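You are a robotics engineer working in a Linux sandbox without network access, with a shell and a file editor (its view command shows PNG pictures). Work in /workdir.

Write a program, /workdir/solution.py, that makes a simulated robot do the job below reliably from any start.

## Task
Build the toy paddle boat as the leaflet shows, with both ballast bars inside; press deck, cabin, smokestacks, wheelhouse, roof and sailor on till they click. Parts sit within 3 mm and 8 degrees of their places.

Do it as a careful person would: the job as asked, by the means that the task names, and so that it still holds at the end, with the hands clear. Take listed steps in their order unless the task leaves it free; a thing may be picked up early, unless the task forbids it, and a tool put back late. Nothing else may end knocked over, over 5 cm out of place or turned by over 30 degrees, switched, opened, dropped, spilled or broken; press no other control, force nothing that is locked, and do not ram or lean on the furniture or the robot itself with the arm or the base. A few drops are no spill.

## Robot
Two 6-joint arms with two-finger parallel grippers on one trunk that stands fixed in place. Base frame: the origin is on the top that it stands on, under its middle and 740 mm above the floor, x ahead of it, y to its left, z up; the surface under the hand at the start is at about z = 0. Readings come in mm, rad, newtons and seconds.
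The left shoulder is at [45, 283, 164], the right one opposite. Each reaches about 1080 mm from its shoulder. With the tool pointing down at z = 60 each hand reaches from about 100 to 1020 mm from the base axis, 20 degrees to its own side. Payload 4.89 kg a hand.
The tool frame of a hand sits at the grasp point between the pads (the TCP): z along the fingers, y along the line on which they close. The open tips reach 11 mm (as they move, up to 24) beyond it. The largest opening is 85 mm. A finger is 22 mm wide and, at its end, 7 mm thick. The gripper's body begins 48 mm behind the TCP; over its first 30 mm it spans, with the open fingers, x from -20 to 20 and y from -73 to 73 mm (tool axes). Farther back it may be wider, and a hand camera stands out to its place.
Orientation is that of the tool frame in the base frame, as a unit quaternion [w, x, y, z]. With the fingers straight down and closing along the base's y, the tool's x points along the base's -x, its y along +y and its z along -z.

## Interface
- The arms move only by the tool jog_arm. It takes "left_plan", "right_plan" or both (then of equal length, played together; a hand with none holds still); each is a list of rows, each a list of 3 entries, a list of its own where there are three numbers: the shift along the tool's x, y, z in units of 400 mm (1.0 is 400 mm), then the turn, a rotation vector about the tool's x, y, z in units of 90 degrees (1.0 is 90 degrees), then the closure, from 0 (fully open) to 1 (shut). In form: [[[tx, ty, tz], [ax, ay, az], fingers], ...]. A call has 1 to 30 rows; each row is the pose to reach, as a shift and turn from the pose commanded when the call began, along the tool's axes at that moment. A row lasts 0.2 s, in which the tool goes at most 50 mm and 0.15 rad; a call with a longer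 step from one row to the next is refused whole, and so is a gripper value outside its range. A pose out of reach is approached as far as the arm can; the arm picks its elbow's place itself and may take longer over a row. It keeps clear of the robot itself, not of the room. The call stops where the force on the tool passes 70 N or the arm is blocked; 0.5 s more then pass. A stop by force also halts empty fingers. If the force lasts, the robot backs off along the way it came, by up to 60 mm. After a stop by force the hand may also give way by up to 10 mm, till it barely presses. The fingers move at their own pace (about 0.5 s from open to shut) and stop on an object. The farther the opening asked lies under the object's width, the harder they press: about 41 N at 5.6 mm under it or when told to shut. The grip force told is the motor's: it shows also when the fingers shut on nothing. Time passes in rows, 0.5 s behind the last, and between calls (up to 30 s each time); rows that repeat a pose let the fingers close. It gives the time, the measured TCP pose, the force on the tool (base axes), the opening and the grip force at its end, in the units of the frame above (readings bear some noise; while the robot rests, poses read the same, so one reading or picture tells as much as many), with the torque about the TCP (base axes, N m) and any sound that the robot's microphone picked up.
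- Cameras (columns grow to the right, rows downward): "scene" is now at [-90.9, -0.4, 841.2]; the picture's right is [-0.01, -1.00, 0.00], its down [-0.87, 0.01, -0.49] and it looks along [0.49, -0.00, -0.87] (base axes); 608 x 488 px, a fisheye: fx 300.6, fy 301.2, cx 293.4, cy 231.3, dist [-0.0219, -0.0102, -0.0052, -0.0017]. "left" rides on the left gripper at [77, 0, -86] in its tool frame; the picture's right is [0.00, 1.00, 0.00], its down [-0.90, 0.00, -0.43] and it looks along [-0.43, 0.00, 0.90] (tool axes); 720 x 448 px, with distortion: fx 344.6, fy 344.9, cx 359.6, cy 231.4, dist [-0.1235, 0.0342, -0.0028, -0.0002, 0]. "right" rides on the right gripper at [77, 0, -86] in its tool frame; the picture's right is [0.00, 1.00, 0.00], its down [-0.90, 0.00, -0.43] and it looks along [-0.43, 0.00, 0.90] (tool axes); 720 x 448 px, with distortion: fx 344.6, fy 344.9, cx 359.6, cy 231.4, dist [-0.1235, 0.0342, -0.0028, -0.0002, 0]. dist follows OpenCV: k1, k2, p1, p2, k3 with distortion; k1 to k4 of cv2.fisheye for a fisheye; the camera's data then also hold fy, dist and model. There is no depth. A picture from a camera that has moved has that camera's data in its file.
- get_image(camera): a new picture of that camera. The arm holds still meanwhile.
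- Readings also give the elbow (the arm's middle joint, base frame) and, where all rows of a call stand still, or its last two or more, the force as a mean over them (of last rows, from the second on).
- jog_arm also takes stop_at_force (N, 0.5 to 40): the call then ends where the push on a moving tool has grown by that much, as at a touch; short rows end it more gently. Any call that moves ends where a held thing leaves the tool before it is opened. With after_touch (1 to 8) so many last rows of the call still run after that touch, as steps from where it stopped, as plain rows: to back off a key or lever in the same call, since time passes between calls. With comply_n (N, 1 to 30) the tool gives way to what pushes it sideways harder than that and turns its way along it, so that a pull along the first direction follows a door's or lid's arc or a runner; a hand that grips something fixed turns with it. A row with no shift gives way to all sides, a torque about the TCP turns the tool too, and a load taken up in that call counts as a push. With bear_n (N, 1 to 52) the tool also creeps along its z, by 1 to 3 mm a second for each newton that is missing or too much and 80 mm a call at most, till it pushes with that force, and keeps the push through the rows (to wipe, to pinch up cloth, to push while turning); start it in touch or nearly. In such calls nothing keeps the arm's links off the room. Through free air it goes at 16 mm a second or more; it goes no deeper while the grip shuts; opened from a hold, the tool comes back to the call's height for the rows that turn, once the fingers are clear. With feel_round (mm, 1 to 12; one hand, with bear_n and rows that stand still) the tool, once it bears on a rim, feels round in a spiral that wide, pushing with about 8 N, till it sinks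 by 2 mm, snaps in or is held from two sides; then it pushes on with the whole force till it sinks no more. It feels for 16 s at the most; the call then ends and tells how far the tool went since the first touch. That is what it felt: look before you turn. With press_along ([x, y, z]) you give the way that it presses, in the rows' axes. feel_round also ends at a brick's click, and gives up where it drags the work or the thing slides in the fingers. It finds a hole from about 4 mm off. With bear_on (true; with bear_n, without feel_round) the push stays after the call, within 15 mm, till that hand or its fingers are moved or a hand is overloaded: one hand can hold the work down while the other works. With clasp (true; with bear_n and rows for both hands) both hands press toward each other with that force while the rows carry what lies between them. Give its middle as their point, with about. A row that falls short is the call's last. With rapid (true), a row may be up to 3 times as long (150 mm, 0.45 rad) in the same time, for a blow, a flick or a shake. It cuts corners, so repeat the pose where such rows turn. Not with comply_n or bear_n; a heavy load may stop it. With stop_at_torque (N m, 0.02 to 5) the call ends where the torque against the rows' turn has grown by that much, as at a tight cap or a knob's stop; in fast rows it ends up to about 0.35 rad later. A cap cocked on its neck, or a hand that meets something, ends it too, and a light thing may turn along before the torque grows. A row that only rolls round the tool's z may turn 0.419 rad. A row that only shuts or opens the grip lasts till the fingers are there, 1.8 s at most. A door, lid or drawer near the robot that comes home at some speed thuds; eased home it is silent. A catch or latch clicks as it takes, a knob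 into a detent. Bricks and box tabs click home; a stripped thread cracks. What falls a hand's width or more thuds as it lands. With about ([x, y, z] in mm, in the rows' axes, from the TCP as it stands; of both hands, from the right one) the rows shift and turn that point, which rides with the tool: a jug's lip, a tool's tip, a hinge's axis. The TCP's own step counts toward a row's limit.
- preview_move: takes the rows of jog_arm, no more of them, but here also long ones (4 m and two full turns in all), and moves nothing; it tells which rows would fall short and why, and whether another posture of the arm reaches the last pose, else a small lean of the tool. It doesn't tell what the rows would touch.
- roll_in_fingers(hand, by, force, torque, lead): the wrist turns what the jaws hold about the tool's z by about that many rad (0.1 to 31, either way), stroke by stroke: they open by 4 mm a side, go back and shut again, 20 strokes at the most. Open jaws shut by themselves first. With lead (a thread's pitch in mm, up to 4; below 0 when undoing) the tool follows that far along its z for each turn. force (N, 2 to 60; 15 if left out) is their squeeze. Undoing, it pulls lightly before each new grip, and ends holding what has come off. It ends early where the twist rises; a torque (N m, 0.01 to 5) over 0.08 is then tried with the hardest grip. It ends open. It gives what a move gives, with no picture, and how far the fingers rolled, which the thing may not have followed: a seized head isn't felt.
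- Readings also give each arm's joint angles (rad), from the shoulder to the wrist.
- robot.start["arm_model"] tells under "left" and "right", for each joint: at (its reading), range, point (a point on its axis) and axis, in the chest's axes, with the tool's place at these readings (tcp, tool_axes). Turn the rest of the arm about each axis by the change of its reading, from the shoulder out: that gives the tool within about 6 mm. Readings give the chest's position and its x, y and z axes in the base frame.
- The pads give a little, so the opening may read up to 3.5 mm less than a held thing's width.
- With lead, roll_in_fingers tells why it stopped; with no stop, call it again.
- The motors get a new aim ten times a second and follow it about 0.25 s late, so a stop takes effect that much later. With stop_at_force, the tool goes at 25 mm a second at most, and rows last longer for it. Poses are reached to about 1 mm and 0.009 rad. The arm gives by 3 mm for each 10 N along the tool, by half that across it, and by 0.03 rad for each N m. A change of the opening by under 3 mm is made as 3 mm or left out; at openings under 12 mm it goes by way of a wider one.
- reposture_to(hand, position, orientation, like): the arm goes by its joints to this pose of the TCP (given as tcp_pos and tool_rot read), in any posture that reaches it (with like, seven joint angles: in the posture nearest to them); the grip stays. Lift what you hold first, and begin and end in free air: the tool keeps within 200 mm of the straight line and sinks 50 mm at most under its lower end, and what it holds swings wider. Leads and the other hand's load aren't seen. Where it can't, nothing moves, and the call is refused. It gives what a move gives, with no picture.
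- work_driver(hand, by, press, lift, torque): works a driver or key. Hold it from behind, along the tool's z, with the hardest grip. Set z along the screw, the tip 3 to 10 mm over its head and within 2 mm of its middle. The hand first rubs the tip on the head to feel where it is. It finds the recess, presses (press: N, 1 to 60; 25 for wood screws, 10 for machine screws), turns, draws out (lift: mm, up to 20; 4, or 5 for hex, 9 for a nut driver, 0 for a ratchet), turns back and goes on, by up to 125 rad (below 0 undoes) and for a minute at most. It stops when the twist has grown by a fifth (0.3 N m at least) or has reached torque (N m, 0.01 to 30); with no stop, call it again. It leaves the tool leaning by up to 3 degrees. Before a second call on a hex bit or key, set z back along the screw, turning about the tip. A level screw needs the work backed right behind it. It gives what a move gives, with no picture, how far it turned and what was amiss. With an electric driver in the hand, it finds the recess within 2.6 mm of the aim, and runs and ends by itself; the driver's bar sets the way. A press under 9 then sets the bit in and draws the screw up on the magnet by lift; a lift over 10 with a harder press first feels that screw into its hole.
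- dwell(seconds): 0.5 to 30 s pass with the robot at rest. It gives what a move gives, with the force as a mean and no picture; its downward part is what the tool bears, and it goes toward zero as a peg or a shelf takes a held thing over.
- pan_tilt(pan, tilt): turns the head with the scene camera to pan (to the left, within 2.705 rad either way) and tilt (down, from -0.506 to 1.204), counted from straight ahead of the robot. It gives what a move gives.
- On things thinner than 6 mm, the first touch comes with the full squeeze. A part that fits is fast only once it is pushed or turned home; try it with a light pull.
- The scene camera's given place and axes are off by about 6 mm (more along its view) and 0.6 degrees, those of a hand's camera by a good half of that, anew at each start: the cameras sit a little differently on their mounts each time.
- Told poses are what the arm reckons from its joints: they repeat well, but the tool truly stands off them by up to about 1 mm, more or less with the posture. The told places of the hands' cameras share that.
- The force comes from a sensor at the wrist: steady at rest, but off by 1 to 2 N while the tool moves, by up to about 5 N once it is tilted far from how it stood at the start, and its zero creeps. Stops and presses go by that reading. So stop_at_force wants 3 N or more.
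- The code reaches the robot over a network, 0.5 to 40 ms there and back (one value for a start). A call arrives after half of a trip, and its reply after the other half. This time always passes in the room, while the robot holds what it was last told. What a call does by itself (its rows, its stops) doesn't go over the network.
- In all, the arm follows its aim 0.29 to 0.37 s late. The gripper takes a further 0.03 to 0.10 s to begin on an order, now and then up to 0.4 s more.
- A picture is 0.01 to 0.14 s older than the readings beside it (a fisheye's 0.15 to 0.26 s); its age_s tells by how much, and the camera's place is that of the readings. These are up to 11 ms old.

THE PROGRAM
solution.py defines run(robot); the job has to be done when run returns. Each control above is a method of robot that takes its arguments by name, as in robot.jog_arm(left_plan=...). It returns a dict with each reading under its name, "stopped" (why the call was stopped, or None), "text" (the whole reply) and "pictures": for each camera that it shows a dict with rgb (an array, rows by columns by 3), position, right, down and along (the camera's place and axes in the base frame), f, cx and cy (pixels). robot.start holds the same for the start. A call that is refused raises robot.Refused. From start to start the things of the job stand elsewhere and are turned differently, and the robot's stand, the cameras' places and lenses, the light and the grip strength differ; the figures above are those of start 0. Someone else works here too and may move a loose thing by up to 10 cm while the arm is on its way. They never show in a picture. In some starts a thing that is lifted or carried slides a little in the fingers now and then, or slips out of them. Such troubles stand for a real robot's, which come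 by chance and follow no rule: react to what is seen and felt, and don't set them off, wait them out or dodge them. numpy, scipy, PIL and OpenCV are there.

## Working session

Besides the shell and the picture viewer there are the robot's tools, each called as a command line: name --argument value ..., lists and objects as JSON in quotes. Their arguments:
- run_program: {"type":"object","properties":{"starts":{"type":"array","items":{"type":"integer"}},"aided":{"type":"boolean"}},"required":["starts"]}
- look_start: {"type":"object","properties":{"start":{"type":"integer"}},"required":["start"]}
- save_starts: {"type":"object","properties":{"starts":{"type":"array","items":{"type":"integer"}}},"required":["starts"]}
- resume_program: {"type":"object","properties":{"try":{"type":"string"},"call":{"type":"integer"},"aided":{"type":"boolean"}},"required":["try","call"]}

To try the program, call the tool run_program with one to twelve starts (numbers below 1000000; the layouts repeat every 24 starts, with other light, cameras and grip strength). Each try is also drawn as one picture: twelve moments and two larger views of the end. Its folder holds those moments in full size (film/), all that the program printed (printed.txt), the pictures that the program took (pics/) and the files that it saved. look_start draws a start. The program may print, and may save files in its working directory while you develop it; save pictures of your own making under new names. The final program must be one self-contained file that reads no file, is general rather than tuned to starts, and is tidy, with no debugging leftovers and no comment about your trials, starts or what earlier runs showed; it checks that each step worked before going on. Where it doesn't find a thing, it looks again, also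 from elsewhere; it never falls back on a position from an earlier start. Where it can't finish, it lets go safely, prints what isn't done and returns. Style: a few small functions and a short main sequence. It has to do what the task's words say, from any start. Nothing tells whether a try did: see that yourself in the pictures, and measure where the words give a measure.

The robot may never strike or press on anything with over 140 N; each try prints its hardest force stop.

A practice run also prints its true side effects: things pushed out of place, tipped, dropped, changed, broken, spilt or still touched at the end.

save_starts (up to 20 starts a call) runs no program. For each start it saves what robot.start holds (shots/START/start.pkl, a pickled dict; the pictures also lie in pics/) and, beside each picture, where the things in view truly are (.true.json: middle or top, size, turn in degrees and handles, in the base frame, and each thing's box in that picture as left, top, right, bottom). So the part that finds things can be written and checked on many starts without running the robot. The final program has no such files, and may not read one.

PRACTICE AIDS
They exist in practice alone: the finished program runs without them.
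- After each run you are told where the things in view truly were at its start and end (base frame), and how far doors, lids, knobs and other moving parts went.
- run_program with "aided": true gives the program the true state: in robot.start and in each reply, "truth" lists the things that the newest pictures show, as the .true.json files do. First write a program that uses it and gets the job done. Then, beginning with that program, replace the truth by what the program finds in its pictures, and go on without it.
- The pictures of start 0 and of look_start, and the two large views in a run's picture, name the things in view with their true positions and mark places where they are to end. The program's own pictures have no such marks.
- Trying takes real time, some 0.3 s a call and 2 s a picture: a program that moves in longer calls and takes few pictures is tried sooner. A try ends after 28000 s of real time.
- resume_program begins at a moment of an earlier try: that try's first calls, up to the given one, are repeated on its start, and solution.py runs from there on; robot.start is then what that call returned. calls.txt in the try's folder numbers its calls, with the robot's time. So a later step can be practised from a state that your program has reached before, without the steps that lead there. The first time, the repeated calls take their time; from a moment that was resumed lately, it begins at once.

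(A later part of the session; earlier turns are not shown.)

```bash
cd /workdir; python3 - <<'E'
import json,pickle,collections
T=collections.defaultdict(list)
for s in range(24):
    seen={}
    for c in ['scene','left','right']:
        for t in json.load(open(f'shots/{s}/pics/000_{c}.true.json'))['things']:
            seen[(t['name'],tuple(t['centre']))]=t
    for t in seen.values(): T[t['name']].append((s,t))
for n,l in T.items():
    print(n)
    for s,t in l: print('  ',s,t['centre'],t['size'],t['yaw'],t['tilt'],t['foot_top_z'],{k:v for k,v in t.items() if k not in('name','centre','size','yaw','tilt','foot_top_z','box')} or '')
E
```

```text
steel ballast bar
   0 [642.0, -125.0, 16.0] [40.0, 14.0, 14.0] -140.0 0 [9.0, 23.0] 
   0 [648.0, -190.0, 16.0] [40.0, 14.0, 14.0] 100.0 0 [9.0, 23.0] 
   1 [657.0, -278.0, 16.0] [40.0, 14.0, 14.0] 17.0 0 [9.0, 23.0] 
   1 [644.0, -234.0, 16.0] [40.0, 14.0, 14.0] 26.0 0 [9.0, 23.0] 
   2 [235.0, -88.0, 16.0] [40.0, 14.0, 14.0] 23.0 0 [9.0, 23.0] 
   2 [281.0, -121.0, 16.0] [40.0, 14.0, 14.0] -27.0 0 [9.0, 23.0] 
   3 [640.0, -262.0, 16.0] [40.0, 14.0, 14.0] 168.0 0 [9.0, 23.0] 
   3 [627.0, -297.0, 16.0] [40.0, 14.0, 14.0] 7.0 0 [9.0, 23.0] 
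   4 [345.0, -61.0, 16.0] [40.0, 14.0, 14.0] 178.0 0 [9.0, 23.0] 
   4 [259.0, -150.0, 16.0] [40.0, 14.0, 14.0] -26.0 0 [9.0, 23.0] 
   5 [260.0, -117.0, 16.0] [40.0, 14.0, 14.0] 83.0 0 [9.0, 23.0] 
   5 [228.0, -81.0, 16.0] [40.0, 14.0, 14.0] 47.0 0 [9.0, 23.0] 
   6 [651.0, -105.0, 16.0] [40.0, 14.0, 14.0] 167.0 0 [9.0, 23.0] 
   6 [640.0, -142.0, 16.0] [40.0, 14.0, 14.0] 19.0 0 [9.0, 23.0] 
   7 [339.0, -63.0, 16.0] [40.0, 14.0, 14.0] 61.0 0 [9.0, 23.0] 
   7 [406.0, -64.0, 16.0] [40.0, 14.0, 14.0] -38.0 0 [9.0, 23.0] 
   8 [266.0, -109.0, 16.0] [40.0, 14.0, 14.0] -37.0 0 [9.0, 23.0] 
   8 [322.0, -103.0, 16.0] [40.0, 14.0, 14.0] 178.0 0 [9.0, 23.0] 
   9 [222.0, -78.0, 16.0] [40.0, 14.0, 14.0] -105.0 0 [9.0, 23.0] 
   9 [350.0, 37.0, 16.0] [40.0, 14.0, 14.0] -137.0 0 [9.0, 23.0] 
   10 [641.0, -79.0, 16.0] [40.0, 14.0, 14.0] -113.0 0 [9.0, 23.0] 
   10 [619.0, -289.0, 16.0] [40.0, 14.0, 14.0] 62.0 0 [9.0, 23.0] 
   11 [663.0, -183.0, 16.0] [40.0, 14.0, 14.0] 81.0 0 [9.0, 23.0] 
   11 [633.0, -71.0, 16.0] [40.0, 14.0, 14.0] 23.0 0 [9.0, 23.0] 
   12 [223.0, -175.0, 16.0] [40.0, 14.0, 14.0] -173.0 0 [9.0, 23.0] 
   12 [163.0, -120.0, 16.0] [40.0, 14.0, 14.0] 93.0 0 [9.0, 23.0] 
   13 [255.0, -169.0, 16.0] [40.0, 14.0, 14.0] -150.0 0 [9.0, 23.0] 
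   13 [397.0, 1.0, 16.0] [40.0, 14.0, 14.0] 71.0 0 [9.0, 23.0] 
   14 [683.0, -269.0, 16.0] [40.0, 14.0, 14.0] -17.0 0 [9.0, 23.0] 
   14 [591.0, -245.0, 16.0] [40.0, 14.0, 14.0] -148.0 0 [9.0, 23.0] 
   15 [579.0, -301.0, 16.0] [40.0, 14.0, 14.0] -79.0 0 [9.0, 23.0] 
   15 [685.0, -210.0, 16.0] [40.0, 14.0, 14.0] 90.0 0 [9.0, 23.0] 
   16 [235.0, -118.0, 16.0] [40.0, 14.0, 14.0] -50.0 0 [9.0, 23.0] 
   16 [272.0, -156.0, 16.0] [40.0, 14.0, 14.0] -176.0 0 [9.0, 23.0] 
   17 [657.0, -293.0, 16.0] [40.0, 14.0, 14.0] -35.0 0 [9.0, 23.0] 
   17 [638.0, -86.0, 16.0] [40.0, 14.0, 14.0] -13.0 0 [9.0, 23.0] 
   18 [645.0, -257.0, 16.0] [40.0, 14.0, 14.0] 104.0 0 [9.0, 23.0] 
   18 [660.0, -145.0, 16.0] [40.0, 14.0, 14.0] -20.0 0 [9.0, 23.0] 
   19 [680.0, -189.0, 16.0] [40.0, 14.0, 14.0] 117.0 0 [9.0, 23.0] 
   19 [658.0, -251.0, 16.0] [40.0, 14.0, 14.0] -13.0 0 [9.0, 23.0] 
   20 [249.0, -102.0, 16.0] [40.0, 14.0, 14.0] 24.0 0 [9.0, 23.0] 
   20 [382.0, -10.0, 16.0] [40.0, 14.0, 14.0] 56.0 0 [9.0, 23.0] 
   21 [246.0, -116.0, 16.0] [40.0, 14.0, 14.0] -85.0 0 [9.0, 23.0] 
   21 [325.0, -102.0, 16.0] [40.0, 14.0, 14.0] 28.0 0 [9.0, 23.0] 
   22 [381.0, -18.0, 16.0] [40.0, 14.0, 14.0] 162.0 0 [9.0, 23.0] 
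   22 [400.0, -78.0, 16.0] [40.0, 14.0, 14.0] -151.0 0 [9.0, 23.0] 
   23 [613.0, -301.0, 16.0] [40.0, 14.0, 14.0] 14.0 0 [9.0, 23.0] 
   23 [637.0, -219.0, 16.0] [40.0, 14.0, 14.0] -132.0 0 [9.0, 23.0] 
paddle wheel
   0 [660.0, -380.0, 28.0] [38.0, 38.0, 62.0] 90.0 90 [9.0, 47.0] 
   1 [660.0, -380.0, 28.0] [38.0, 38.0, 62.0] 90.0 90 [9.0, 47.0] 
   2 [198.0, -170.0, 28.0] [38.0, 38.0, 62.0] 45.0 90 [9.0, 47.0] 
   3 [660.0, -380.0, 28.0] [38.0, 38.0, 62.0] 90.0 90 [9.0, 47.0] 
   4 [198.0, -241.0, 28.0] [38.0, 38.0, 62.0] 45.0 90 [9.0, 47.0] 
   5 [198.0, -170.0, 28.0] [38.0, 38.0, 62.0] 45.0 90 [9.0, 47.0] 
   6 [660.0, -380.0, 28.0] [38.0, 38.0, 62.0] 90.0 90 [9.0, 47.0] 
   7 [198.0, -241.0, 28.0] [38.0, 38.0, 62.0] 45.0 90 [9.0, 47.0] 
   8 [198.0, -241.0, 28.0] [38.0, 38.0, 62.0] 45.0 90 [9.0, 47.0] 
   9 [198.0, -170.0, 28.0] [38.0, 38.0, 62.0] 45.0 90 [9.0, 47.0] 
   10 [660.0, -380.0, 28.0] [38.0, 38.0, 62.0] 90.0 90 [9.0, 47.0] 
   11 [660.0, -380.0, 28.0] [38.0, 38.0, 62.0] 90.0 90 [9.0, 47.0] 
   12 [127.0, -241.0, 28.0] [38.0, 38.0, 62.0] 45.0 90 [9.0, 47.0] 
   13 [198.0, -241.0, 28.0] [38.0, 38.0, 62.0] 45.0 90 [9.0, 47.0] 
   14 [660.0, -380.0, 28.0] [38.0, 38.0, 62.0] 90.0 90 [9.0, 47.0] 
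   15 [660.0, -380.0, 28.0] [38.0, 38.0, 62.0] 90.0 90 [9.0, 47.0] 
   16 [198.0, -241.0, 28.0] [38.0, 38.0, 62.0] 45.0 90 [9.0, 47.0] 
   17 [660.0, -380.0, 28.0] [38.0, 38.0, 62.0] 90.0 90 [9.0, 47.0] 
   18 [660.0, -380.0, 28.0] [38.0, 38.0, 62.0] 90.0 90 [9.0, 47.0] 
   19 [660.0, -380.0, 28.0] [38.0, 38.0, 62.0] 90.0 90 [9.0, 47.0] 
   20 [198.0, -241.0, 28.0] [38.0, 38.0, 62.0] 45.0 90 [9.0, 47.0] 
   21 [198.0, -241.0, 28.0] [38.0, 38.0, 62.0] 45.0 90 [9.0, 47.0] 
   22 [523.0, -156.0, 28.0] [38.0, 38.0, 62.0] 135.0 90 [9.0, 47.0] 
   23 [660.0, -380.0, 28.0] [38.0, 38.0, 62.0] 90.0 90 [9.0, 47.0] 
toy life ring
   0 [584.0, -280.0, 14.0] [29.0, 29.0, 9.0] -169.0 0 [9.0, 18.0] 
   1 [657.0, -151.0, 14.0] [29.0, 29.0, 9.0] 104.0 0 [9.0, 18.0] 
   2 [378.0, -30.0, 14.0] [29.0, 29.0, 9.0] -74.0 0 [9.0, 18.0] 
   3 [646.0, -149.0, 14.0] [29.0, 29.0, 9.0] 36.0 0 [9.0, 18.0] 
   4 [303.0, -113.0, 14.0] [29.0, 29.0, 9.0] -119.0 0 [9.0, 18.0] 
   5 [324.0, -78.0, 14.0] [29.0, 29.0, 9.0] -136.0 0 [9.0, 18.0] 
   6 [635.0, -277.0, 14.0] [29.0, 29.0, 9.0] 42.0 0 [9.0, 18.0] 
   7 [283.0, -132.0, 14.0] [29.0, 29.0, 9.0] 178.0 0 [9.0, 18.0] 
   8 [211.0, -134.0, 14.0] [29.0, 29.0, 9.0] -74.0 0 [9.0, 18.0] 
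   9 [345.0, -64.0, 14.0] [29.0, 29.0, 9.0] -97.0 0 [9.0, 18.0] 
   10 [649.0, -228.0, 14.0] [29.0, 29.0, 9.0] -59.0 0 [9.0, 18.0] 
   11 [622.0, -265.0, 14.0] [29.0, 29.0, 9.0] -121.0 0 [9.0, 18.0] 
   12 [324.0, -61.0, 14.0] [29.0, 29.0, 9.0] 63.0 0 [9.0, 18.0] 
   13 [313.0, -139.0, 14.0] [29.0, 29.0, 9.0] 60.0 0 [9.0, 18.0] 
   14 [658.0, -155.0, 14.0] [29.0, 29.0, 9.0] 137.0 0 [9.0, 18.0] 
   15 [595.0, -230.0, 14.0] [29.0, 29.0, 9.0] 172.0 0 [9.0, 18.0] 
   16 [364.0, -117.0, 14.0] [29.0, 29.0, 9.0] -35.0 0 [9.0, 18.0] 
   17 [635.0, -199.0, 14.0] [29.0, 29.0, 9.0] -10.0 0 [9.0, 18.0] 
   18 [598.0, -246.0, 14.0] [29.0, 29.0, 9.0] 53.0 0 [9.0, 18.0] 
   19 [632.0, -104.0, 14.0] [29.0, 29.0, 9.0] -164.0 0 [9.0, 18.0] 
   20 [373.0, -100.0, 14.0] [29.0, 29.0, 9.0] 111.0 0 [9.0, 18.0] 
   21 [272.0, -167.0, 14.0] [29.0, 29.0, 9.0] -175.0 0 [9.0, 18.0] 
   22 [340.0, 46.0, 14.0] [29.0, 29.0, 9.0] 87.0 0 [9.0, 18.0] 
   23 [642.0, -75.0, 14.0] [29.0, 29.0, 9.0] -137.0 0 [9.0, 18.0] 
boat mast
   0 [685.0, -65.0, 42.0] [15.0, 15.0, 66.0] 90.0 0 [9.0, 75.0] 
   1 [685.0, -65.0, 42.0] [15.0, 15.0, 66.0] 90.0 0 [9.0, 75.0] 
   2 [438.0, 35.0, 42.0] [15.0, 15.0, 66.0] 45.0 0 [9.0, 75.0] 
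   3 [685.0, -65.0, 42.0] [15.0, 15.0, 66.0] 90.0 0 [9.0, 75.0] 
   4 [438.0, -35.0, 42.0] [15.0, 15.0, 66.0] 45.0 0 [9.0, 75.0] 
   5 [438.0, 35.0, 42.0] [15.0, 15.0, 66.0] 45.0 0 [9.0, 75.0] 
   6 [685.0, -65.0, 42.0] [15.0, 15.0, 66.0] 90.0 0 [9.0, 75.0] 
   7 [438.0, -35.0, 42.0] [15.0, 15.0, 66.0] 45.0 0 [9.0, 75.0] 
   8 [438.0, -35.0, 42.0] [15.0, 15.0, 66.0] 45.0 0 [9.0, 75.0] 
   9 [438.0, 35.0, 42.0] [15.0, 15.0, 66.0] 45.0 0 [9.0, 75.0] 
   10 [685.0, -65.0, 42.0] [15.0, 15.0, 66.0] 90.0 0 [9.0, 75.0] 
   11 [685.0, -65.0, 42.0] [15.0, 15.0, 66.0] 90.0 0 [9.0, 75.0] 
   12 [368.0, -35.0, 42.0] [15.0, 15.0, 66.0] 45.0 0 [9.0, 75.0] 
   13 [438.0, -35.0, 42.0] [15.0, 15.0, 66.0] 45.0 0 [9.0, 75.0] 
   14 [685.0, -65.0, 42.0] [15.0, 15.0, 66.0] 90.0 0 [9.0, 75.0] 
   15 [685.0, -65.0, 42.0] [15.0, 15.0, 66.0] 90.0 0 [9.0, 75.0] 
   16 [438.0, -35.0, 42.0] [15.0, 15.0, 66.0] 45.0 0 [9.0, 75.0] 
   17 [685.0, -65.0, 42.0] [15.0, 15.0, 66.0] 90.0 0 [9.0, 75.0] 
   18 [685.0, -65.0, 42.0] [15.0, 15.0, 66.0] 90.0 0 [9.0, 75.0] 
   19 [685.0, -65.0, 42.0] [15.0, 15.0, 66.0] 90.0 0 [9.0, 75.0] 
   20 [438.0, -35.0, 42.0] [15.0, 15.0, 66.0] 45.0 0 [9.0, 75.0] 
   21 [438.0, -35.0, 42.0] [15.0, 15.0, 66.0] 45.0 0 [9.0, 75.0] 
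   22 [318.0, 85.0, 42.0] [15.0, 15.0, 66.0] 135.0 0 [9.0, 75.0] 
   23 [685.0, -65.0, 42.0] [15.0, 15.0, 66.0] 90.0 0 [9.0, 75.0] 
boat deck
   0 [515.0, -329.0, 22.0] [182.0, 80.0, 25.0] 90.0 0 [9.0, 34.0] 
   1 [564.0, -411.0, 22.0] [182.0, 80.0, 25.0] -91.0 0 [9.0, 34.0] 
   2 [132.0, -31.0, 22.0] [182.0, 80.0, 25.0] 45.0 0 [9.0, 34.0] 
   3 [515.0, -329.0, 22.0] [182.0, 80.0, 25.0] 90.0 0 [9.0, 34.0] 
   4 [132.0, -102.0, 22.0] [182.0, 80.0, 25.0] 45.0 0 [9.0, 34.0] 
   5 [94.0, -79.0, 22.0] [182.0, 80.0, 25.0] 55.0 0 [9.0, 34.0] 
   6 [523.0, -374.0, 22.0] [182.0, 80.0, 25.0] 87.0 0 [9.0, 34.0] 
   7 [132.0, -102.0, 22.0] [182.0, 80.0, 25.0] 45.0 0 [9.0, 34.0] 
   8 [48.0, -150.0, 22.0] [182.0, 80.0, 25.0] -132.0 0 [9.0, 34.0] 
   9 [132.0, -31.0, 22.0] [182.0, 80.0, 25.0] 45.0 0 [9.0, 34.0] 
   10 [515.0, -329.0, 22.0] [182.0, 80.0, 25.0] 90.0 0 [9.0, 34.0] 
   11 [515.0, -329.0, 22.0] [182.0, 80.0, 25.0] 90.0 0 [9.0, 34.0] 
   12 [61.0, -102.0, 22.0] [182.0, 80.0, 25.0] 45.0 0 [9.0, 34.0] 
   13 [132.0, -102.0, 22.0] [182.0, 80.0, 25.0] 45.0 0 [9.0, 34.0] 
   14 [515.0, -329.0, 22.0] [182.0, 80.0, 25.0] 90.0 0 [9.0, 34.0] 
   15 [515.0, -329.0, 22.0] [182.0, 80.0, 25.0] 90.0 0 [9.0, 34.0] 
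   16 [132.0, -102.0, 22.0] [182.0, 80.0, 25.0] 45.0 0 [9.0, 34.0] 
   17 [515.0, -329.0, 22.0] [182.0, 80.0, 25.0] 90.0 0 [9.0, 34.0] 
   18 [515.0, -329.0, 22.0] [182.0, 80.0, 25.0] 90.0 0 [9.0, 34.0] 
   19 [515.0, -329.0, 22.0] [182.0, 80.0, 25.0] 90.0 0 [9.0, 34.0] 
   20 [99.0, -156.0, 22.0] [182.0, 80.0, 25.0] 45.0 0 [9.0, 34.0] 
   21 [132.0, -102.0, 22.0] [182.0, 80.0, 25.0] 45.0 0 [9.0, 34.0] 
   22 [385.0, -222.0, 22.0] [182.0, 80.0, 25.0] 135.0 0 [9.0, 34.0] 
   23 [515.0, -329.0, 22.0] [182.0, 80.0, 25.0] 90.0 0 [9.0, 34.0] 
boat cabin
   0 [753.0, 166.0, 25.0] [74.0, 46.0, 36.0] -147.0 10 [0.0, 50.0] 
   1 [514.0, 216.0, 27.0] [74.0, 46.0, 36.0] -12.0 0 [9.0, 45.0] 
   2 [595.0, 339.0, 23.0] [74.0, 46.0, 36.0] -16.0 13 [0.0, 46.0] 
   3 [575.0, 214.0, 27.0] [74.0, 46.0, 36.0] -177.0 0 [9.0, 45.0] 
   4 [624.0, 168.0, 27.0] [74.0, 46.0, 36.0] -100.0 0 [9.0, 45.0] 
   5 [604.0, 262.0, 27.0] [74.0, 46.0, 36.0] -109.0 0 [9.0, 45.0] 
   6 [505.0, 208.0, 27.0] [74.0, 46.0, 36.0] -13.0 0 [9.0, 45.0] 
   7 [607.0, 80.0, 27.0] [74.0, 46.0, 36.0] -21.0 0 [9.0, 45.0] 
   8 [478.0, 281.0, 27.0] [74.0, 46.0, 36.0] 128.0 0 [9.0, 45.0] 
   9 [582.0, 289.0, 27.0] [74.0, 46.0, 36.0] -25.0 0 [9.0, 45.0] 
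   10 [519.0, 192.0, 27.0] [74.0, 46.0, 36.0] -118.0 0 [9.0, 45.0] 
   11 [604.0, 194.0, 27.0] [74.0, 46.0, 36.0] 19.0 0 [9.0, 45.0] 
   12 [500.0, 161.0, 27.0] [74.0, 46.0, 36.0] -90.0 0 [9.0, 45.0] 
   13 [508.0, 235.0, 27.0] [74.0, 46.0, 36.0] 31.0 0 [9.0, 45.0] 
   14 [550.0, 258.0, 23.0] [74.0, 46.0, 36.0] -48.0 7 [0.0, 46.0] 
   15 [511.0, 224.0, 27.0] [74.0, 46.0, 36.0] -47.0 0 [9.0, 45.0] 
   16 [576.0, 180.0, 27.0] [74.0, 46.0, 36.0] 63.0 0 [9.0, 45.0] 
   17 [616.0, 233.0, 26.0] [74.0, 46.0, 36.0] -164.0 14 [0.0, 51.0] 
   18 [736.0, 228.0, 25.0] [74.0, 46.0, 36.0] -178.0 11 [0.0, 49.0] 
   19 [515.0, 203.0, 27.0] [74.0, 46.0, 36.0] -56.0 0 [9.0, 45.0] 
   20 [459.0, 263.0, 27.0] [74.0, 46.0, 36.0] 24.0 0 [9.0, 45.0] 
   21 [445.0, 251.0, 27.0] [74.0, 46.0, 36.0] 118.0 0 [9.0, 45.0] 
   22 [21.0, 158.0, 27.0] [74.0, 46.0, 36.0] -34.0 0 [9.0, 45.0] 
   23 [475.0, 225.0, 25.0] [74.0, 46.0, 36.0] -11.0 11 [0.0, 51.0] 
boat smokestack
   0 [732.0, -139.0, 17.0] [16.0, 16.0, 40.0] 54.0 90 [7.0, 26.0] 
   0 [493.0, 179.0, 17.0] [16.0, 16.0, 40.0] 46.0 90 [7.0, 26.0] 
   1 [745.0, 54.0, 15.0] [16.0, 16.0, 40.0] 5.0 66 [0.0, 31.0] 
   1 [579.0, 192.0, 17.0] [16.0, 16.0, 40.0] -123.0 90 [9.0, 25.0] 
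   2 [479.0, 211.0, 17.0] [16.0, 16.0, 40.0] 113.0 90 [7.0, 26.0] 
   2 [532.0, 273.0, 17.0] [16.0, 16.0, 40.0] -2.0 90 [9.0, 25.0] 
   3 [709.0, -119.0, 17.0] [16.0, 16.0, 40.0] 164.0 90 [7.0, 26.0] 
   3 [688.0, 180.0, 17.0] [16.0, 16.0, 40.0] -78.0 90 [7.0, 26.0] 
   4 [450.0, 5.0, 17.0] [16.0, 16.0, 40.0] 100.0 90 [7.0, 26.0] 
   4 [717.0, 97.0, 8.0] [16.0, 16.0, 40.0] 1.0 90 [0.0, 17.0] 
   5 [506.0, 112.0, 17.0] [16.0, 16.0, 40.0] -121.0 90 [9.0, 25.0] 
   5 [523.0, 288.0, 17.0] [16.0, 16.0, 40.0] 117.0 90 [9.0, 25.0] 
   6 [639.0, -36.0, 17.0] [16.0, 16.0, 40.0] 118.0 90 [9.0, 25.0] 
   6 [632.0, 157.0, 17.0] [16.0, 16.0, 40.0] -70.0 90 [9.0, 25.0] 
   7 [521.0, 40.0, 17.0] [16.0, 16.0, 40.0] 37.0 90 [9.0, 25.0] 
   7 [577.0, 158.0, 17.0] [16.0, 16.0, 40.0] 120.0 90 [9.0, 25.0] 
   8 [507.0, 6.0, 17.0] [16.0, 16.0, 40.0] 127.0 90 [7.0, 26.0] 
   8 [614.0, 17.0, 8.0] [16.0, 16.0, 40.0] 82.0 90 [-1.0, 17.0] 
   9 [410.0, 69.0, 17.0] [16.0, 16.0, 40.0] -124.0 90 [7.0, 26.0] 
   9 [619.0, 175.0, 17.0] [16.0, 16.0, 40.0] 75.0 90 [7.0, 26.0] 
   10 [701.0, -183.0, 17.0] [16.0, 16.0, 40.0] -169.0 90 [7.0, 26.0] 
   10 [738.0, 218.0, 17.0] [16.0, 16.0, 40.0] 123.0 90 [7.0, 26.0] 
   11 [729.0, -123.0, 17.0] [16.0, 16.0, 40.0] 149.0 90 [9.0, 25.0] 
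   11 [637.0, 136.0, 17.0] [16.0, 16.0, 40.0] 80.0 90 [9.0, 25.0] 
   12 [337.0, 24.0, 17.0] [16.0, 16.0, 40.0] 129.0 90 [7.0, 26.0] 
   12 [333.0, 288.0, 8.0] [16.0, 16.0, 40.0] 11.0 90 [-3.0, 19.0] 
   13 [444.0, 41.0, 17.0] [16.0, 16.0, 40.0] -58.0 90 [9.0, 25.0] 
   13 [475.0, 287.0, 17.0] [16.0, 16.0, 40.0] 7.0 90 [9.0, 25.0] 
   14 [748.0, -104.0, 15.0] [16.0, 16.0, 40.0] 59.0 111 [-3.0, 32.0] 
   14 [725.0, 104.0, 17.0] [16.0, 16.0, 40.0] 120.0 90 [7.0, 27.0] 
   15 [560.0, 55.0, 17.0] [16.0, 16.0, 40.0] -148.0 90 [9.0, 25.0] 
   15 [642.0, 213.0, 17.0] [16.0, 16.0, 40.0] 130.0 90 [9.0, 25.0] 
   16 [462.0, -8.0, 17.0] [16.0, 16.0, 40.0] -121.0 90 [7.0, 26.0] 
   16 [659.0, 116.0, 17.0] [16.0, 16.0, 40.0] -173.0 90 [7.0, 26.0] 
   17 [659.0, 50.0, 17.0] [16.0, 16.0, 40.0] -91.0 90 [7.0, 26.0] 
   17 [574.0, 140.0, 17.0] [16.0, 16.0, 40.0] -178.0 90 [7.0, 26.0] 
   18 [630.0, 37.0, 17.0] [16.0, 16.0, 40.0] -9.0 90 [9.0, 25.0] 
   18 [536.0, 185.0, 17.0] [16.0, 16.0, 40.0] -109.0 90 [9.0, 25.0] 
   19 [678.0, 36.0, 17.0] [16.0, 16.0, 40.0] -63.0 90 [9.0, 25.0] 
   19 [692.0, 192.0, 17.0] [16.0, 16.0, 40.0] -143.0 90 [9.0, 25.0] 
   20 [508.0, 54.0, 17.0] [16.0, 16.0, 40.0] -11.0 90 [9.0, 25.0] 
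   20 [644.0, 70.0, 13.0] [16.0, 16.0, 40.0] -39.0 105 [0.0, 26.0] 
   21 [402.0, -96.0, 17.0] [16.0, 16.0, 40.0] 15.0 90 [9.0, 25.0] 
   21 [615.0, 140.0, 17.0] [16.0, 16.0, 40.0] -166.0 90 [9.0, 25.0] 
   22 [278.0, 228.0, 12.0] [16.0, 16.0, 40.0] 92.0 76 [-3.0, 28.0] 
   22 [85.0, 103.0, 17.0] [16.0, 16.0, 40.0] 38.0 90 [9.0, 25.0] 
   23 [727.0, 93.0, 17.0] [16.0, 16.0, 40.0] 169.0 90 [9.0, 25.0] 
   23 [613.0, 247.0, 8.0] [16.0, 16.0, 40.0] -167.0 90 [0.0, 16.0] 
boat wheelhouse
   0 [569.0, 69.0, 25.0] [34.0, 34.0, 31.0] -178.0 0 [9.0, 40.0] 
   1 [643.0, 93.0, 25.0] [34.0, 34.0, 31.0] 69.0 0 [9.0, 40.0] 
   2 [512.0, 175.0, 25.0] [34.0, 34.0, 31.0] -154.0 0 [9.0, 40.0] 
   3 [664.0, 51.0, 25.0] [34.0, 34.0, 31.0] -84.0 0 [9.0, 40.0] 
   4 [598.0, 24.0, 21.0] [34.0, 34.0, 31.0] -120.0 16 [0.0, 41.0] 
   5 [575.0, 81.0, 22.0] [34.0, 34.0, 31.0] -105.0 19 [0.0, 45.0] 
   6 [733.0, -99.0, 25.0] [34.0, 34.0, 31.0] 105.0 0 [9.0, 40.0] 
   7 [564.0, -1.0, 22.0] [34.0, 34.0, 31.0] -74.0 19 [0.0, 44.0] 
   8 [484.0, 138.0, 25.0] [34.0, 34.0, 31.0] 45.0 0 [9.0, 40.0] 
   9 [479.0, 106.0, 25.0] [34.0, 34.0, 31.0] -36.0 0 [9.0, 40.0] 
   10 [699.0, 89.0, 25.0] [34.0, 34.0, 31.0] -81.0 0 [9.0, 40.0] 
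   11 [759.0, 93.0, 20.0] [34.0, 34.0, 31.0] -83.0 17 [0.0, 40.0] 
   12 [444.0, 113.0, 25.0] [34.0, 34.0, 31.0] 138.0 0 [9.0, 40.0] 
   13 [566.0, 44.0, 25.0] [34.0, 34.0, 31.0] -90.0 0 [9.0, 40.0] 
   14 [710.0, -208.0, 25.0] [34.0, 34.0, 31.0] -77.0 0 [9.0, 40.0] 
   15 [691.0, 16.0, 25.0] [34.0, 34.0, 31.0] 68.0 0 [9.0, 40.0] 
   16 [518.0, 95.0, 25.0] [34.0, 34.0, 31.0] 75.0 0 [9.0, 40.0] 
   17 [595.0, 90.0, 25.0] [34.0, 34.0, 31.0] 90.0 0 [9.0, 40.0] 
   18 [752.0, 17.0, 21.0] [34.0, 34.0, 31.0] -116.0 17 [0.0, 43.0] 
   19 [569.0, 72.0, 25.0] [34.0, 34.0, 31.0] 16.0 0 [9.0, 40.0] 
   20 [488.0, -94.0, 20.0] [34.0, 34.0, 31.0] -38.0 16 [0.0, 39.0] 
   21 [436.0, 33.0, 25.0] [34.0, 34.0, 31.0] -27.0 0 [9.0, 40.0] 
   22 [358.0, 136.0, 22.0] [34.0, 34.0, 31.0] 86.0 19 [0.0, 45.0] 
   23 [669.0, 63.0, 25.0] [34.0, 34.0, 31.0] -112.0 0 [9.0, 40.0] 
wheelhouse roof
   0 [642.0, 189.0, 14.0] [40.0, 40.0, 10.0] -168.0 0 [9.0, 19.0] 
   1 [724.0, 203.0, 14.0] [40.0, 40.0, 10.0] -7.0 0 [9.0, 19.0] 
   2 [465.0, 354.0, 14.0] [40.0, 40.0, 10.0] -134.0 0 [9.0, 19.0] 
   3 [747.0, 208.0, 12.0] [40.0, 40.0, 10.0] 162.0 17 [0.0, 24.0] 
   4 [534.0, 292.0, 12.0] [40.0, 40.0, 10.0] 164.0 15 [0.0, 24.0] 
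   5 [579.0, 338.0, 5.0] [40.0, 40.0, 10.0] -125.0 0 [0.0, 10.0] 
   6 [766.0, 128.0, 5.0] [40.0, 40.0, 10.0] 109.0 0 [0.0, 10.0] 
   7 [643.0, 277.0, 5.0] [40.0, 40.0, 10.0] 58.0 0 [0.0, 10.0] 
   8 [571.0, 139.0, 14.0] [40.0, 40.0, 10.0] -19.0 0 [9.0, 19.0] 
   9 [682.0, 215.0, 12.0] [40.0, 40.0, 10.0] -12.0 15 [0.0, 24.0] 
   10 [737.0, 160.0, 14.0] [40.0, 40.0, 10.0] -34.0 0 [9.0, 19.0] 
   11 [514.0, 204.0, 14.0] [40.0, 40.0, 10.0] -164.0 0 [9.0, 19.0] 
   12 [584.0, 234.0, 5.0] [40.0, 40.0, 10.0] 118.0 0 [0.0, 10.0] 
   13 [588.0, 214.0, 14.0] [40.0, 40.0, 10.0] -100.0 0 [9.0, 19.0] 
   14 [696.0, 278.0, 5.0] [40.0, 40.0, 10.0] -76.0 0 [0.0, 10.0] 
   15 [711.0, 155.0, 14.0] [40.0, 40.0, 10.0] -49.0 0 [9.0, 19.0] 
   16 [597.0, 54.0, 14.0] [40.0, 40.0, 10.0] 19.0 0 [9.0, 19.0] 
   17 [533.0, 248.0, 10.0] [40.0, 40.0, 10.0] -66.0 11 [0.0, 20.0] 
   18 [686.0, 101.0, 14.0] [40.0, 40.0, 10.0] 103.0 0 [9.0, 19.0] 
   19 [681.0, 243.0, 10.0] [40.0, 40.0, 10.0] -20.0 12 [0.0, 21.0] 
   20 [629.0, 198.0, 12.0] [40.0, 40.0, 10.0] 157.0 15 [0.0, 23.0] 
   21 [586.0, 226.0, 14.0] [40.0, 40.0, 10.0] 61.0 0 [9.0, 19.0] 
   22 [139.0, 215.0, 14.0] [40.0, 40.0, 10.0] -124.0 0 [9.0, 19.0] 
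   23 [734.0, 173.0, 14.0] [40.0, 40.0, 10.0] -89.0 0 [9.0, 19.0] 
toy sailor
   0 [640.0, -56.0, 17.0] [17.0, 17.0, 37.0] -103.0 90 [7.0, 27.0] 
   1 [729.0, 90.0, 18.0] [17.0, 17.0, 37.0] -163.0 90 [9.0, 26.0] 
   2 [519.0, 56.0, 17.0] [17.0, 17.0, 37.0] 150.0 90 [7.0, 27.0] 
   3 [757.0, -51.0, 12.0] [17.0, 17.0, 37.0] -61.0 107 [-4.0, 29.0] 
   4 [499.0, -40.0, 17.0] [17.0, 17.0, 37.0] 144.0 90 [7.0, 27.0] 
   5 [456.0, 105.0, 18.0] [17.0, 17.0, 37.0] -114.0 90 [9.0, 26.0] 
   6 [709.0, 32.0, 18.0] [17.0, 17.0, 37.0] 4.0 90 [9.0, 26.0] 
   7 [480.0, -52.0, 18.0] [17.0, 17.0, 37.0] 91.0 90 [9.0, 26.0] 
   8 [477.0, 62.0, 17.0] [17.0, 17.0, 37.0] 161.0 90 [7.0, 27.0] 
   9 [510.0, 35.0, 17.0] [17.0, 17.0, 37.0] 171.0 90 [7.0, 27.0] 
   10 [751.0, -97.0, 13.0] [17.0, 17.0, 37.0] 136.0 74 [-3.0, 28.0] 
   11 [699.0, -184.0, 18.0] [17.0, 17.0, 37.0] -89.0 90 [9.0, 26.0] 
   12 [462.0, -41.0, 8.0] [17.0, 17.0, 37.0] -61.0 90 [-2.0, 18.0] 
   13 [481.0, 81.0, 18.0] [17.0, 17.0, 37.0] -93.0 90 [9.0, 26.0] 
   14 [629.0, 18.0, 18.0] [17.0, 17.0, 37.0] 123.0 90 [8.0, 27.0] 
   15 [736.0, -50.0, 18.0] [17.0, 17.0, 37.0] -39.0 90 [9.0, 26.0] 
   16 [473.0, -152.0, 9.0] [17.0, 17.0, 37.0] -66.0 90 [-1.0, 18.0] 
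   17 [708.0, -128.0, 17.0] [17.0, 17.0, 37.0] -151.0 90 [7.0, 27.0] 
   18 [785.0, -166.0, 9.0] [17.0, 17.0, 37.0] 179.0 90 [-3.0, 20.0] 
   19 [634.0, -59.0, 18.0] [17.0, 17.0, 37.0] 170.0 90 [9.0, 26.0] 
   20 [446.0, 17.0, 18.0] [17.0, 17.0, 37.0] -4.0 90 [9.0, 26.0] 
   21 [559.0, 35.0, 18.0] [17.0, 17.0, 37.0] 92.0 90 [9.0, 26.0] 
   22 [264.0, 65.0, 18.0] [17.0, 17.0, 37.0] 100.0 90 [9.0, 26.0] 
   23 [707.0, 15.0, 18.0] [17.0, 17.0, 37.0] -66.0 90 [9.0, 26.0] 
paddle boat work board
   0 [600.0, -110.0, 13.0] [670.0, 280.0, 25.0] 90.0 0 [0.0, 25.0] 
   1 [600.0, -110.0, 13.0] [670.0, 280.0, 25.0] 90.0 0 [0.0, 25.0] 
   2 [346.0, 64.0, 13.0] [670.0, 280.0, 25.0] 45.0 0 [0.0, 25.0] 
   3 [600.0, -110.0, 13.0] [670.0, 280.0, 25.0] 90.0 0 [0.0, 25.0] 
   4 [346.0, -7.0, 13.0] [670.0, 280.0, 25.0] 45.0 0 [0.0, 25.0] 
   5 [346.0, 64.0, 13.0] [670.0, 280.0, 25.0] 45.0 0 [0.0, 25.0] 
   6 [600.0, -110.0, 13.0] [670.0, 280.0, 25.0] 90.0 0 [0.0, 25.0] 
   7 [346.0, -7.0, 13.0] [670.0, 280.0, 25.0] 45.0 0 [0.0, 25.0] 
   8 [346.0, -7.0, 13.0] [670.0, 280.0, 25.0] 45.0 0 [0.0, 25.0] 
   9 [346.0, 64.0, 13.0] [670.0, 280.0, 25.0] 45.0 0 [0.0, 25.0] 
   10 [600.0, -110.0, 13.0] [670.0, 280.0, 25.0] 90.0 0 [0.0, 25.0] 
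   11 [600.0, -110.0, 13.0] [670.0, 280.0, 25.0] 90.0 0 [0.0, 25.0] 
   12 [276.0, -7.0, 13.0] [670.0, 280.0, 25.0] 45.0 0 [0.0, 25.0] 
   14 [600.0, -110.0, 13.0] [670.0, 280.0, 25.0] 90.0 0 [0.0, 25.0] 
   15 [600.0, -110.0, 13.0] [670.0, 280.0, 25.0] 90.0 0 [0.0, 25.0] 
   16 [346.0, -7.0, 13.0] [670.0, 280.0, 25.0] 45.0 0 [0.0, 25.0] 
   17 [600.0, -110.0, 13.0] [670.0, 280.0, 25.0] 90.0 0 [0.0, 25.0] 
   18 [600.0, -110.0, 13.0] [670.0, 280.0, 25.0] 90.0 0 [0.0, 25.0] 
   19 [600.0, -110.0, 13.0] [670.0, 280.0, 25.0] 90.0 0 [0.0, 25.0] 
   20 [346.0, -7.0, 13.0] [670.0, 280.0, 25.0] 45.0 0 [0.0, 25.0] 
   21 [346.0, -7.0, 13.0] [670.0, 280.0, 25.0] 45.0 0 [0.0, 25.0] 
   22 [290.0, -7.0, 13.0] [670.0, 280.0, 25.0] 135.0 0 [0.0, 25.0] 
   23 [600.0, -110.0, 13.0] [670.0, 280.0, 25.0] 90.0 0 [0.0, 25.0] 
paddle boat hull
   0 [560.0, -89.0, 25.0] [227.0, 80.0, 32.0] 90.0 0 [9.0, 41.0] 
   1 [560.0, -89.0, 25.0] [227.0, 80.0, 32.0] 90.0 0 [9.0, 41.0] 
   2 [333.0, 107.0, 25.0] [227.0, 80.0, 32.0] 45.0 0 [9.0, 41.0] 
   3 [560.0, -89.0, 25.0] [227.0, 80.0, 32.0] 90.0 0 [9.0, 41.0] 
   4 [333.0, 36.0, 25.0] [227.0, 80.0, 32.0] 45.0 0 [9.0, 41.0] 
   5 [333.0, 107.0, 25.0] [227.0, 80.0, 32.0] 45.0 0 [9.0, 41.0] 
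   6 [560.0, -89.0, 25.0] [227.0, 80.0, 32.0] 90.0 0 [9.0, 41.0] 
   7 [333.0, 36.0, 25.0] [227.0, 80.0, 32.0] 45.0 0 [9.0, 41.0] 
   8 [333.0, 36.0, 25.0] [227.0, 80.0, 32.0] 45.0 0 [9.0, 41.0] 
   9 [333.0, 107.0, 25.0] [227.0, 80.0, 32.0] 45.0 0 [9.0, 41.0] 
   10 [560.0, -89.0, 25.0] [227.0, 80.0, 32.0] 90.0 0 [9.0, 41.0] 
   11 [560.0, -88.0, 25.0] [227.0, 80.0, 32.0] 90.0 0 [9.0, 41.0] 
   12 [263.0, 36.0, 25.0] [227.0, 80.0, 32.0] 45.0 0 [9.0, 41.0] 
   13 [333.0, 36.0, 25.0] [227.0, 80.0, 32.0] 45.0 0 [9.0, 41.0] 
   14 [560.0, -89.0, 25.0] [227.0, 80.0, 32.0] 90.0 0 [9.0, 41.0] 
   15 [560.0, -89.0, 25.0] [227.0, 80.0, 32.0] 90.0 0 [9.0, 41.0] 
   16 [333.0, 36.0, 25.0] [227.0, 80.0, 32.0] 45.0 0 [9.0, 41.0] 
   17 [560.0, -89.0, 25.0] [227.0, 80.0, 32.0] 90.0 0 [9.0, 41.0] 
   18 [560.0, -89.0, 25.0] [227.0, 80.0, 32.0] 90.0 0 [9.0, 41.0] 
   19 [560.0, -89.0, 25.0] [227.0, 80.0, 32.0] 90.0 0 [9.0, 41.0] 
   20 [333.0, 37.0, 25.0] [227.0, 80.0, 32.0] 45.0 0 [9.0, 41.0] 
   21 [333.0, 36.0, 25.0] [227.0, 80.0, 32.0] 45.0 0 [9.0, 41.0] 
   22 [246.0, -20.0, 25.0] [227.0, 80.0, 32.0] 135.0 0 [9.0, 41.0] 
   23 [560.0, -89.0, 25.0] [227.0, 80.0, 32.0] 90.0 0 [9.0, 41.0] 
paddle boat leaflet
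   1 [293.0, -22.0, 133.0] [420.0, 193.0, 265.0] 81.0 0 [0.0, 265.0] 
   2 [154.0, 242.0, 133.0] [420.0, 193.0, 265.0] 48.0 0 [0.0, 265.0] 
   3 [325.0, -112.0, 133.0] [420.0, 193.0, 265.0] 87.0 0 [0.0, 265.0] 
   4 [201.0, 275.0, 133.0] [420.0, 193.0, 265.0] 54.0 0 [0.0, 265.0] 
   5 [168.0, 260.0, 133.0] [420.0, 193.0, 265.0] 49.0 0 [0.0, 265.0] 
   6 [274.0, -97.0, 133.0] [420.0, 193.0, 265.0] 104.0 0 [0.0, 265.0] 
   7 [213.0, 253.0, 133.0] [420.0, 193.0, 265.0] 50.0 0 [0.0, 265.0] 
   8 [199.0, 246.0, 133.0] [420.0, 193.0, 265.0] 47.0 0 [0.0, 265.0] 
   9 [157.0, 240.0, 133.0] [420.0, 193.0, 265.0] 44.0 0 [0.0, 265.0] 
   10 [303.0, -128.0, 133.0] [420.0, 193.0, 265.0] 95.0 0 [0.0, 265.0] 
   11 [299.0, -83.0, 133.0] [420.0, 193.0, 265.0] 94.0 0 [0.0, 265.0] 
   12 [151.0, 244.0, 133.0] [420.0, 193.0, 265.0] 52.0 0 [0.0, 265.0] 
   13 [206.0, 259.0, 133.0] [420.0, 193.0, 265.0] 44.0 0 [0.0, 265.0] 
   14 [286.0, -118.0, 133.0] [420.0, 193.0, 265.0] 84.0 0 [0.0, 265.0] 
   15 [287.0, -138.0, 133.0] [420.0, 193.0, 265.0] 84.0 0 [0.0, 265.0] 
   16 [228.0, 249.0, 133.0] [420.0, 193.0, 265.0] 45.0 0 [0.0, 265.0] 
   17 [283.0, -90.0, 133.0] [420.0, 193.0, 265.0] 85.0 0 [0.0, 265.0] 
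   18 [305.0, -125.0, 133.0] [420.0, 193.0, 265.0] 94.0 0 [0.0, 265.0] 
   19 [282.0, -119.0, 133.0] [420.0, 193.0, 265.0] 85.0 0 [0.0, 265.0] 
   20 [192.0, 244.0, 133.0] [420.0, 193.0, 265.0] 44.0 0 [0.0, 265.0] 
   21 [178.0, 236.0, 133.0] [420.0, 193.0, 265.0] 39.0 0 [0.0, 265.0] 
   22 [160.0, -244.0, 133.0] [420.0, 193.0, 265.0] 134.0 0 [0.0, 265.0] 
   23 [296.0, -50.0, 133.0] [420.0, 193.0, 265.0] 91.0 0 [0.0, 265.0] 
```

```bash
cd /workdir; python3 - <<'E'
import pickle,numpy as np,cv2
ims=[]
for s in range(24):
    d=pickle.load(open(f'shots/{s}/start.pkl','rb'))
    print(s,d['left_tcp_pos'],d['left_tool_rot'],d['right_tcp_pos'],d['right_tool_rot'],d['chest position'],d['head pan, tilt'],d['pictures']['scene']['position'],d['arm_model']['left']['point'][0],d['arm_model']['right']['point'][0], d['pictures']['left']['f'],d['pictures']['left']['rgb'].shape,d['pictures']['scene']['f'],d['pictures']['scene']['rgb'].shape)
    im=d['pictures']['scene']['rgb'][:,:,::-1].copy()
    cv2.putText(im,str(s),(10,30),0,1,(0,255,255),2)
    ims.append(im)
import os; os.makedirs('v',exist_ok=True)
for k in range(4):
    cv2.imwrite(f'v/sc{k}.png',np.vstack([np.hstack(ims[k*6+r*3:k*6+r*3+3]) for r in range(2)]))
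E
```

```text
0 [635.7, 223.8, 270.8] [-0.001, 0.0, 1.0, 0.001] [611.1, -387.0, 271.6] [0.0, 0.0, 1.0, -0.001] [0.1, 0.2, 163.8] [-0.005, 1.058] [-9.090e+01 -4.000e-01  8.412e+02] [60.0, 420.0, 0.0] [60.0, -420.0, 0.0] 344.6 (448, 720, 3) 300.6 (488, 608, 3)
1 [517.7, 216.4, 265.0] [0.0, 0.0, 1.0, 0.0] [598.8, -244.3, 268.5] [0.0, 0.0, 1.0, 0.0] [0.1, -0.1, 164.1] [0.134, 1.038] [-90.4   9.5 843.1] [60.0, 420.0, 0.0] [60.0, -420.0, 0.0] 344.6 (448, 720, 3) 300.6 (488, 608, 3)
2 [315.0, 227.7, 230.7] [0.0, -0.001, 1.0, -0.001] [653.7, -282.1, 271.4] [0.0, 0.0, 1.0, 0.0] [0.0, 0.1, 164.1] [-0.093, 1.045] [-90.6  -6.4 842.6] [60.0, 420.0, 0.0] [60.0, -420.0, 0.0] 344.6 (448, 720, 3) 300.6 (488, 608, 3)
3 [545.5, 130.8, 256.6] [0.0, 0.0, 1.0, 0.0] [663.4, -268.4, 272.0] [-0.001, 0.0, 1.0, 0.0] [-0.1, 0.1, 164.0] [-0.569, 0.637] [-82.6 -49.5 876. ] [60.0, 420.0, 0.0] [60.0, -420.0, 0.0] 344.6 (448, 720, 3) 300.6 (488, 608, 3)
4 [524.6, 199.6, 340.6] [0.0, -0.001, 1.0, 0.0] [536.0, -167.6, 270.0] [0.0, 0.0, 1.0, 0.0] [0.0, -0.3, 163.8] [-0.346, 1.201] [-105.2  -19.8  832.3] [60.0, 420.0, 0.0] [60.0, -420.0, 0.0] 344.6 (448, 720, 3) 300.6 (488, 608, 3)
5 [342.1, 183.8, 229.1] [-0.001, -0.001, 1.0, -0.001] [653.1, -282.3, 271.6] [0.0, 0.001, 1.0, 0.001] [0.1, 0.0, 163.9] [-0.419, 0.871] [-86.1 -32.9 855.8] [60.0, 420.0, 0.0] [60.0, -420.0, 0.0] 344.6 (448, 720, 3) 300.6 (488, 608, 3)
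6 [537.7, 157.6, 310.4] [0.0, 0.001, 1.0, -0.001] [644.7, -344.8, 285.2] [0.0, 0.0, 1.0, 0.0] [-0.2, -0.1, 163.8] [-0.22, 1.201] [-103.4  -12.6  832.7] [60.0, 420.0, 0.0] [60.0, -420.0, 0.0] 344.6 (448, 720, 3) 300.6 (488, 608, 3)
7 [516.9, 219.1, 252.9] [0.0, 0.0, 1.0, 0.0] [483.6, -284.5, 339.4] [0.0, 0.0, 1.0, 0.0] [0.0, -0.0, 164.0] [-0.318, 1.201] [-104.9  -18.1  832.8] [60.0, 420.0, 0.0] [60.0, -420.0, 0.0] 344.6 (448, 720, 3) 300.6 (488, 608, 3)
8 [475.6, 298.1, 335.9] [0.001, 0.0, 1.0, 0.0] [521.6, -205.6, 263.5] [0.0, 0.0, 1.0, 0.001] [0.1, -0.1, 164.1] [-0.229, 0.965] [-86.8 -17.  848.4] [60.0, 420.0, 0.0] [60.0, -420.0, 0.0] 344.6 (448, 720, 3) 300.6 (488, 608, 3)
9 [320.8, 220.0, 267.8] [0.0, 0.0, 1.0, 0.0] [653.3, -282.4, 272.4] [0.0, 0.0, 1.0, 0.0] [0.1, -0.1, 164.1] [0.578, 0.873] [-92.2  44.1 855.7] [60.0, 420.0, 0.0] [60.0, -420.0, 0.0] 344.6 (448, 720, 3) 300.6 (488, 608, 3)
10 [650.6, 257.0, 265.8] [0.0, 0.0, 1.0, 0.0] [564.9, -241.8, 294.1] [0.0, 0.0, 1.0, -0.001] [-0.0, -0.0, 163.9] [-0.18, 0.953] [-85.4 -13.6 849.2] [60.0, 420.0, 0.0] [60.0, -420.0, 0.0] 344.6 (448, 720, 3) 300.6 (488, 608, 3)
11 [621.8, 215.8, 322.0] [0.0, 0.0, 1.0, 0.0] [514.1, -225.2, 327.8] [0.001, 0.001, 1.0, 0.001] [0.1, -0.0, 163.9] [0.258, 0.641] [-71.2  23.4 875.7] [60.0, 420.0, 0.0] [60.0, -420.0, 0.0] 344.6 (448, 720, 3) 300.6 (488, 608, 3)
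12 [341.8, 184.0, 317.0] [-0.001, 0.0, 1.0, -0.001] [653.4, -281.8, 272.0] [0.0, 0.0, 1.0, 0.0] [0.2, -0.1, 164.0] [0.443, 0.897] [-88.3  34.  853.7] [60.0, 420.0, 0.0] [60.0, -420.0, 0.0] 344.6 (448, 720, 3) 300.6 (488, 608, 3)
13 [505.2, 243.9, 353.2] [-0.001, -0.002, 1.0, 0.0] [653.5, -282.1, 271.1] [-0.001, 0.0, 1.0, 0.0] [-0.2, 0.3, 164.2] [-0.147, 1.103] [-95.2  -9.6 838.7] [60.0, 420.0, 0.0] [60.0, -420.0, 0.0] 344.6 (448, 720, 3) 300.6 (488, 608, 3)
14 [568.6, 205.5, 301.2] [-0.001, -0.001, 1.0, 0.0] [482.0, -286.6, 332.6] [0.001, -0.002, 1.0, 0.001] [-0.0, -0.1, 164.2] [0.36, 1.19] [-105.    20.6  833.3] [60.0, 420.0, 0.0] [60.0, -420.0, 0.0] 344.6 (448, 720, 3) 300.6 (488, 608, 3)
15 [542.5, 141.9, 328.8] [0.0, 0.0, 1.0, 0.0] [643.1, -397.3, 261.4] [0.0, 0.0, 1.0, -0.001] [-0.0, 0.2, 164.0] [-0.045, 1.047] [-90.4  -3.2 842.6] [60.0, 420.0, 0.0] [60.0, -420.0, 0.0] 344.6 (448, 720, 3) 300.6 (488, 608, 3)
16 [488.4, 275.5, 267.9] [0.0, -0.001, 1.0, -0.001] [653.0, -281.8, 272.1] [0.0, -0.001, 1.0, 0.0] [0.2, 0.1, 164.0] [0.452, 1.201] [-107.2   25.8  830.7] [60.0, 420.0, 0.0] [60.0, -420.0, 0.0] 344.6 (448, 720, 3) 300.6 (488, 608, 3)
17 [616.8, 257.5, 271.7] [0.002, 0.004, 1.0, 0.001] [509.8, -234.0, 337.6] [0.001, 0.0, 1.0, 0.001] [-0.2, 0.1, 164.1] [-0.426, 0.616] [-75.6 -38.2 877.9] [60.0, 420.0, 0.0] [60.0, -420.0, 0.0] 344.6 (448, 720, 3) 300.6 (488, 608, 3)
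18 [629.4, 212.1, 313.0] [0.0, 0.0, 1.0, 0.0] [465.6, -312.8, 295.6] [0.0, 0.0, 1.0, 0.0] [-0.1, 0.0, 163.9] [-0.534, 0.988] [-96.6 -37.5 846.8] [60.0, 420.0, 0.0] [60.0, -420.0, 0.0] 344.6 (448, 720, 3) 300.6 (488, 608, 3)
19 [531.5, 180.2, 303.6] [0.0, 0.0, 1.0, 0.0] [508.6, -236.3, 283.8] [0.0, -0.001, 1.0, 0.0] [-0.0, -0.1, 164.0] [-0.093, 0.579] [-66.5  -8.7 881.4] [60.0, 420.0, 0.0] [60.0, -420.0, 0.0] 344.6 (448, 720, 3) 300.6 (488, 608, 3)
20 [518.3, 213.7, 253.3] [0.0, 0.0, 1.0, 0.0] [639.6, -280.3, 291.7] [0.0, 0.0, 1.0, 0.0] [0.0, -0.0, 163.9] [-0.579, 1.201] [-111.4  -31.9  832.7] [60.0, 420.0, 0.0] [60.0, -420.0, 0.0] 344.6 (448, 720, 3) 300.6 (488, 608, 3)
21 [440.3, 177.1, 359.1] [0.0, 0.0, 1.0, 0.0] [653.1, -281.8, 271.9] [-0.001, 0.0, 1.0, 0.0] [-0.2, -0.1, 164.0] [0.07, 1.201] [-102.1    4.   832.7] [60.0, 420.0, 0.0] [60.0, -420.0, 0.0] 344.6 (448, 720, 3) 300.6 (488, 608, 3)
22 [607.0, 395.1, 292.0] [0.0, 0.0, 1.0, 0.0] [375.4, -98.6, 326.6] [0.0, 0.0, 1.0, 0.0] [0.1, -0.0, 164.1] [-0.469, 0.955] [-92.4 -34.3 849.2] [60.0, 420.0, 0.0] [60.0, -420.0, 0.0] 344.6 (448, 720, 3) 300.6 (488, 608, 3)
23 [542.1, 144.5, 326.6] [0.0, 0.0, 1.0, 0.0] [502.2, -250.1, 300.6] [0.001, 0.0, 1.0, 0.001] [0.0, -0.2, 163.9] [-0.461, 0.742] [-81.5 -38.9 866.7] [60.0, 420.0, 0.0] [60.0, -420.0, 0.0] 344.6 (448, 720, 3) 300.6 (488, 608, 3)
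```

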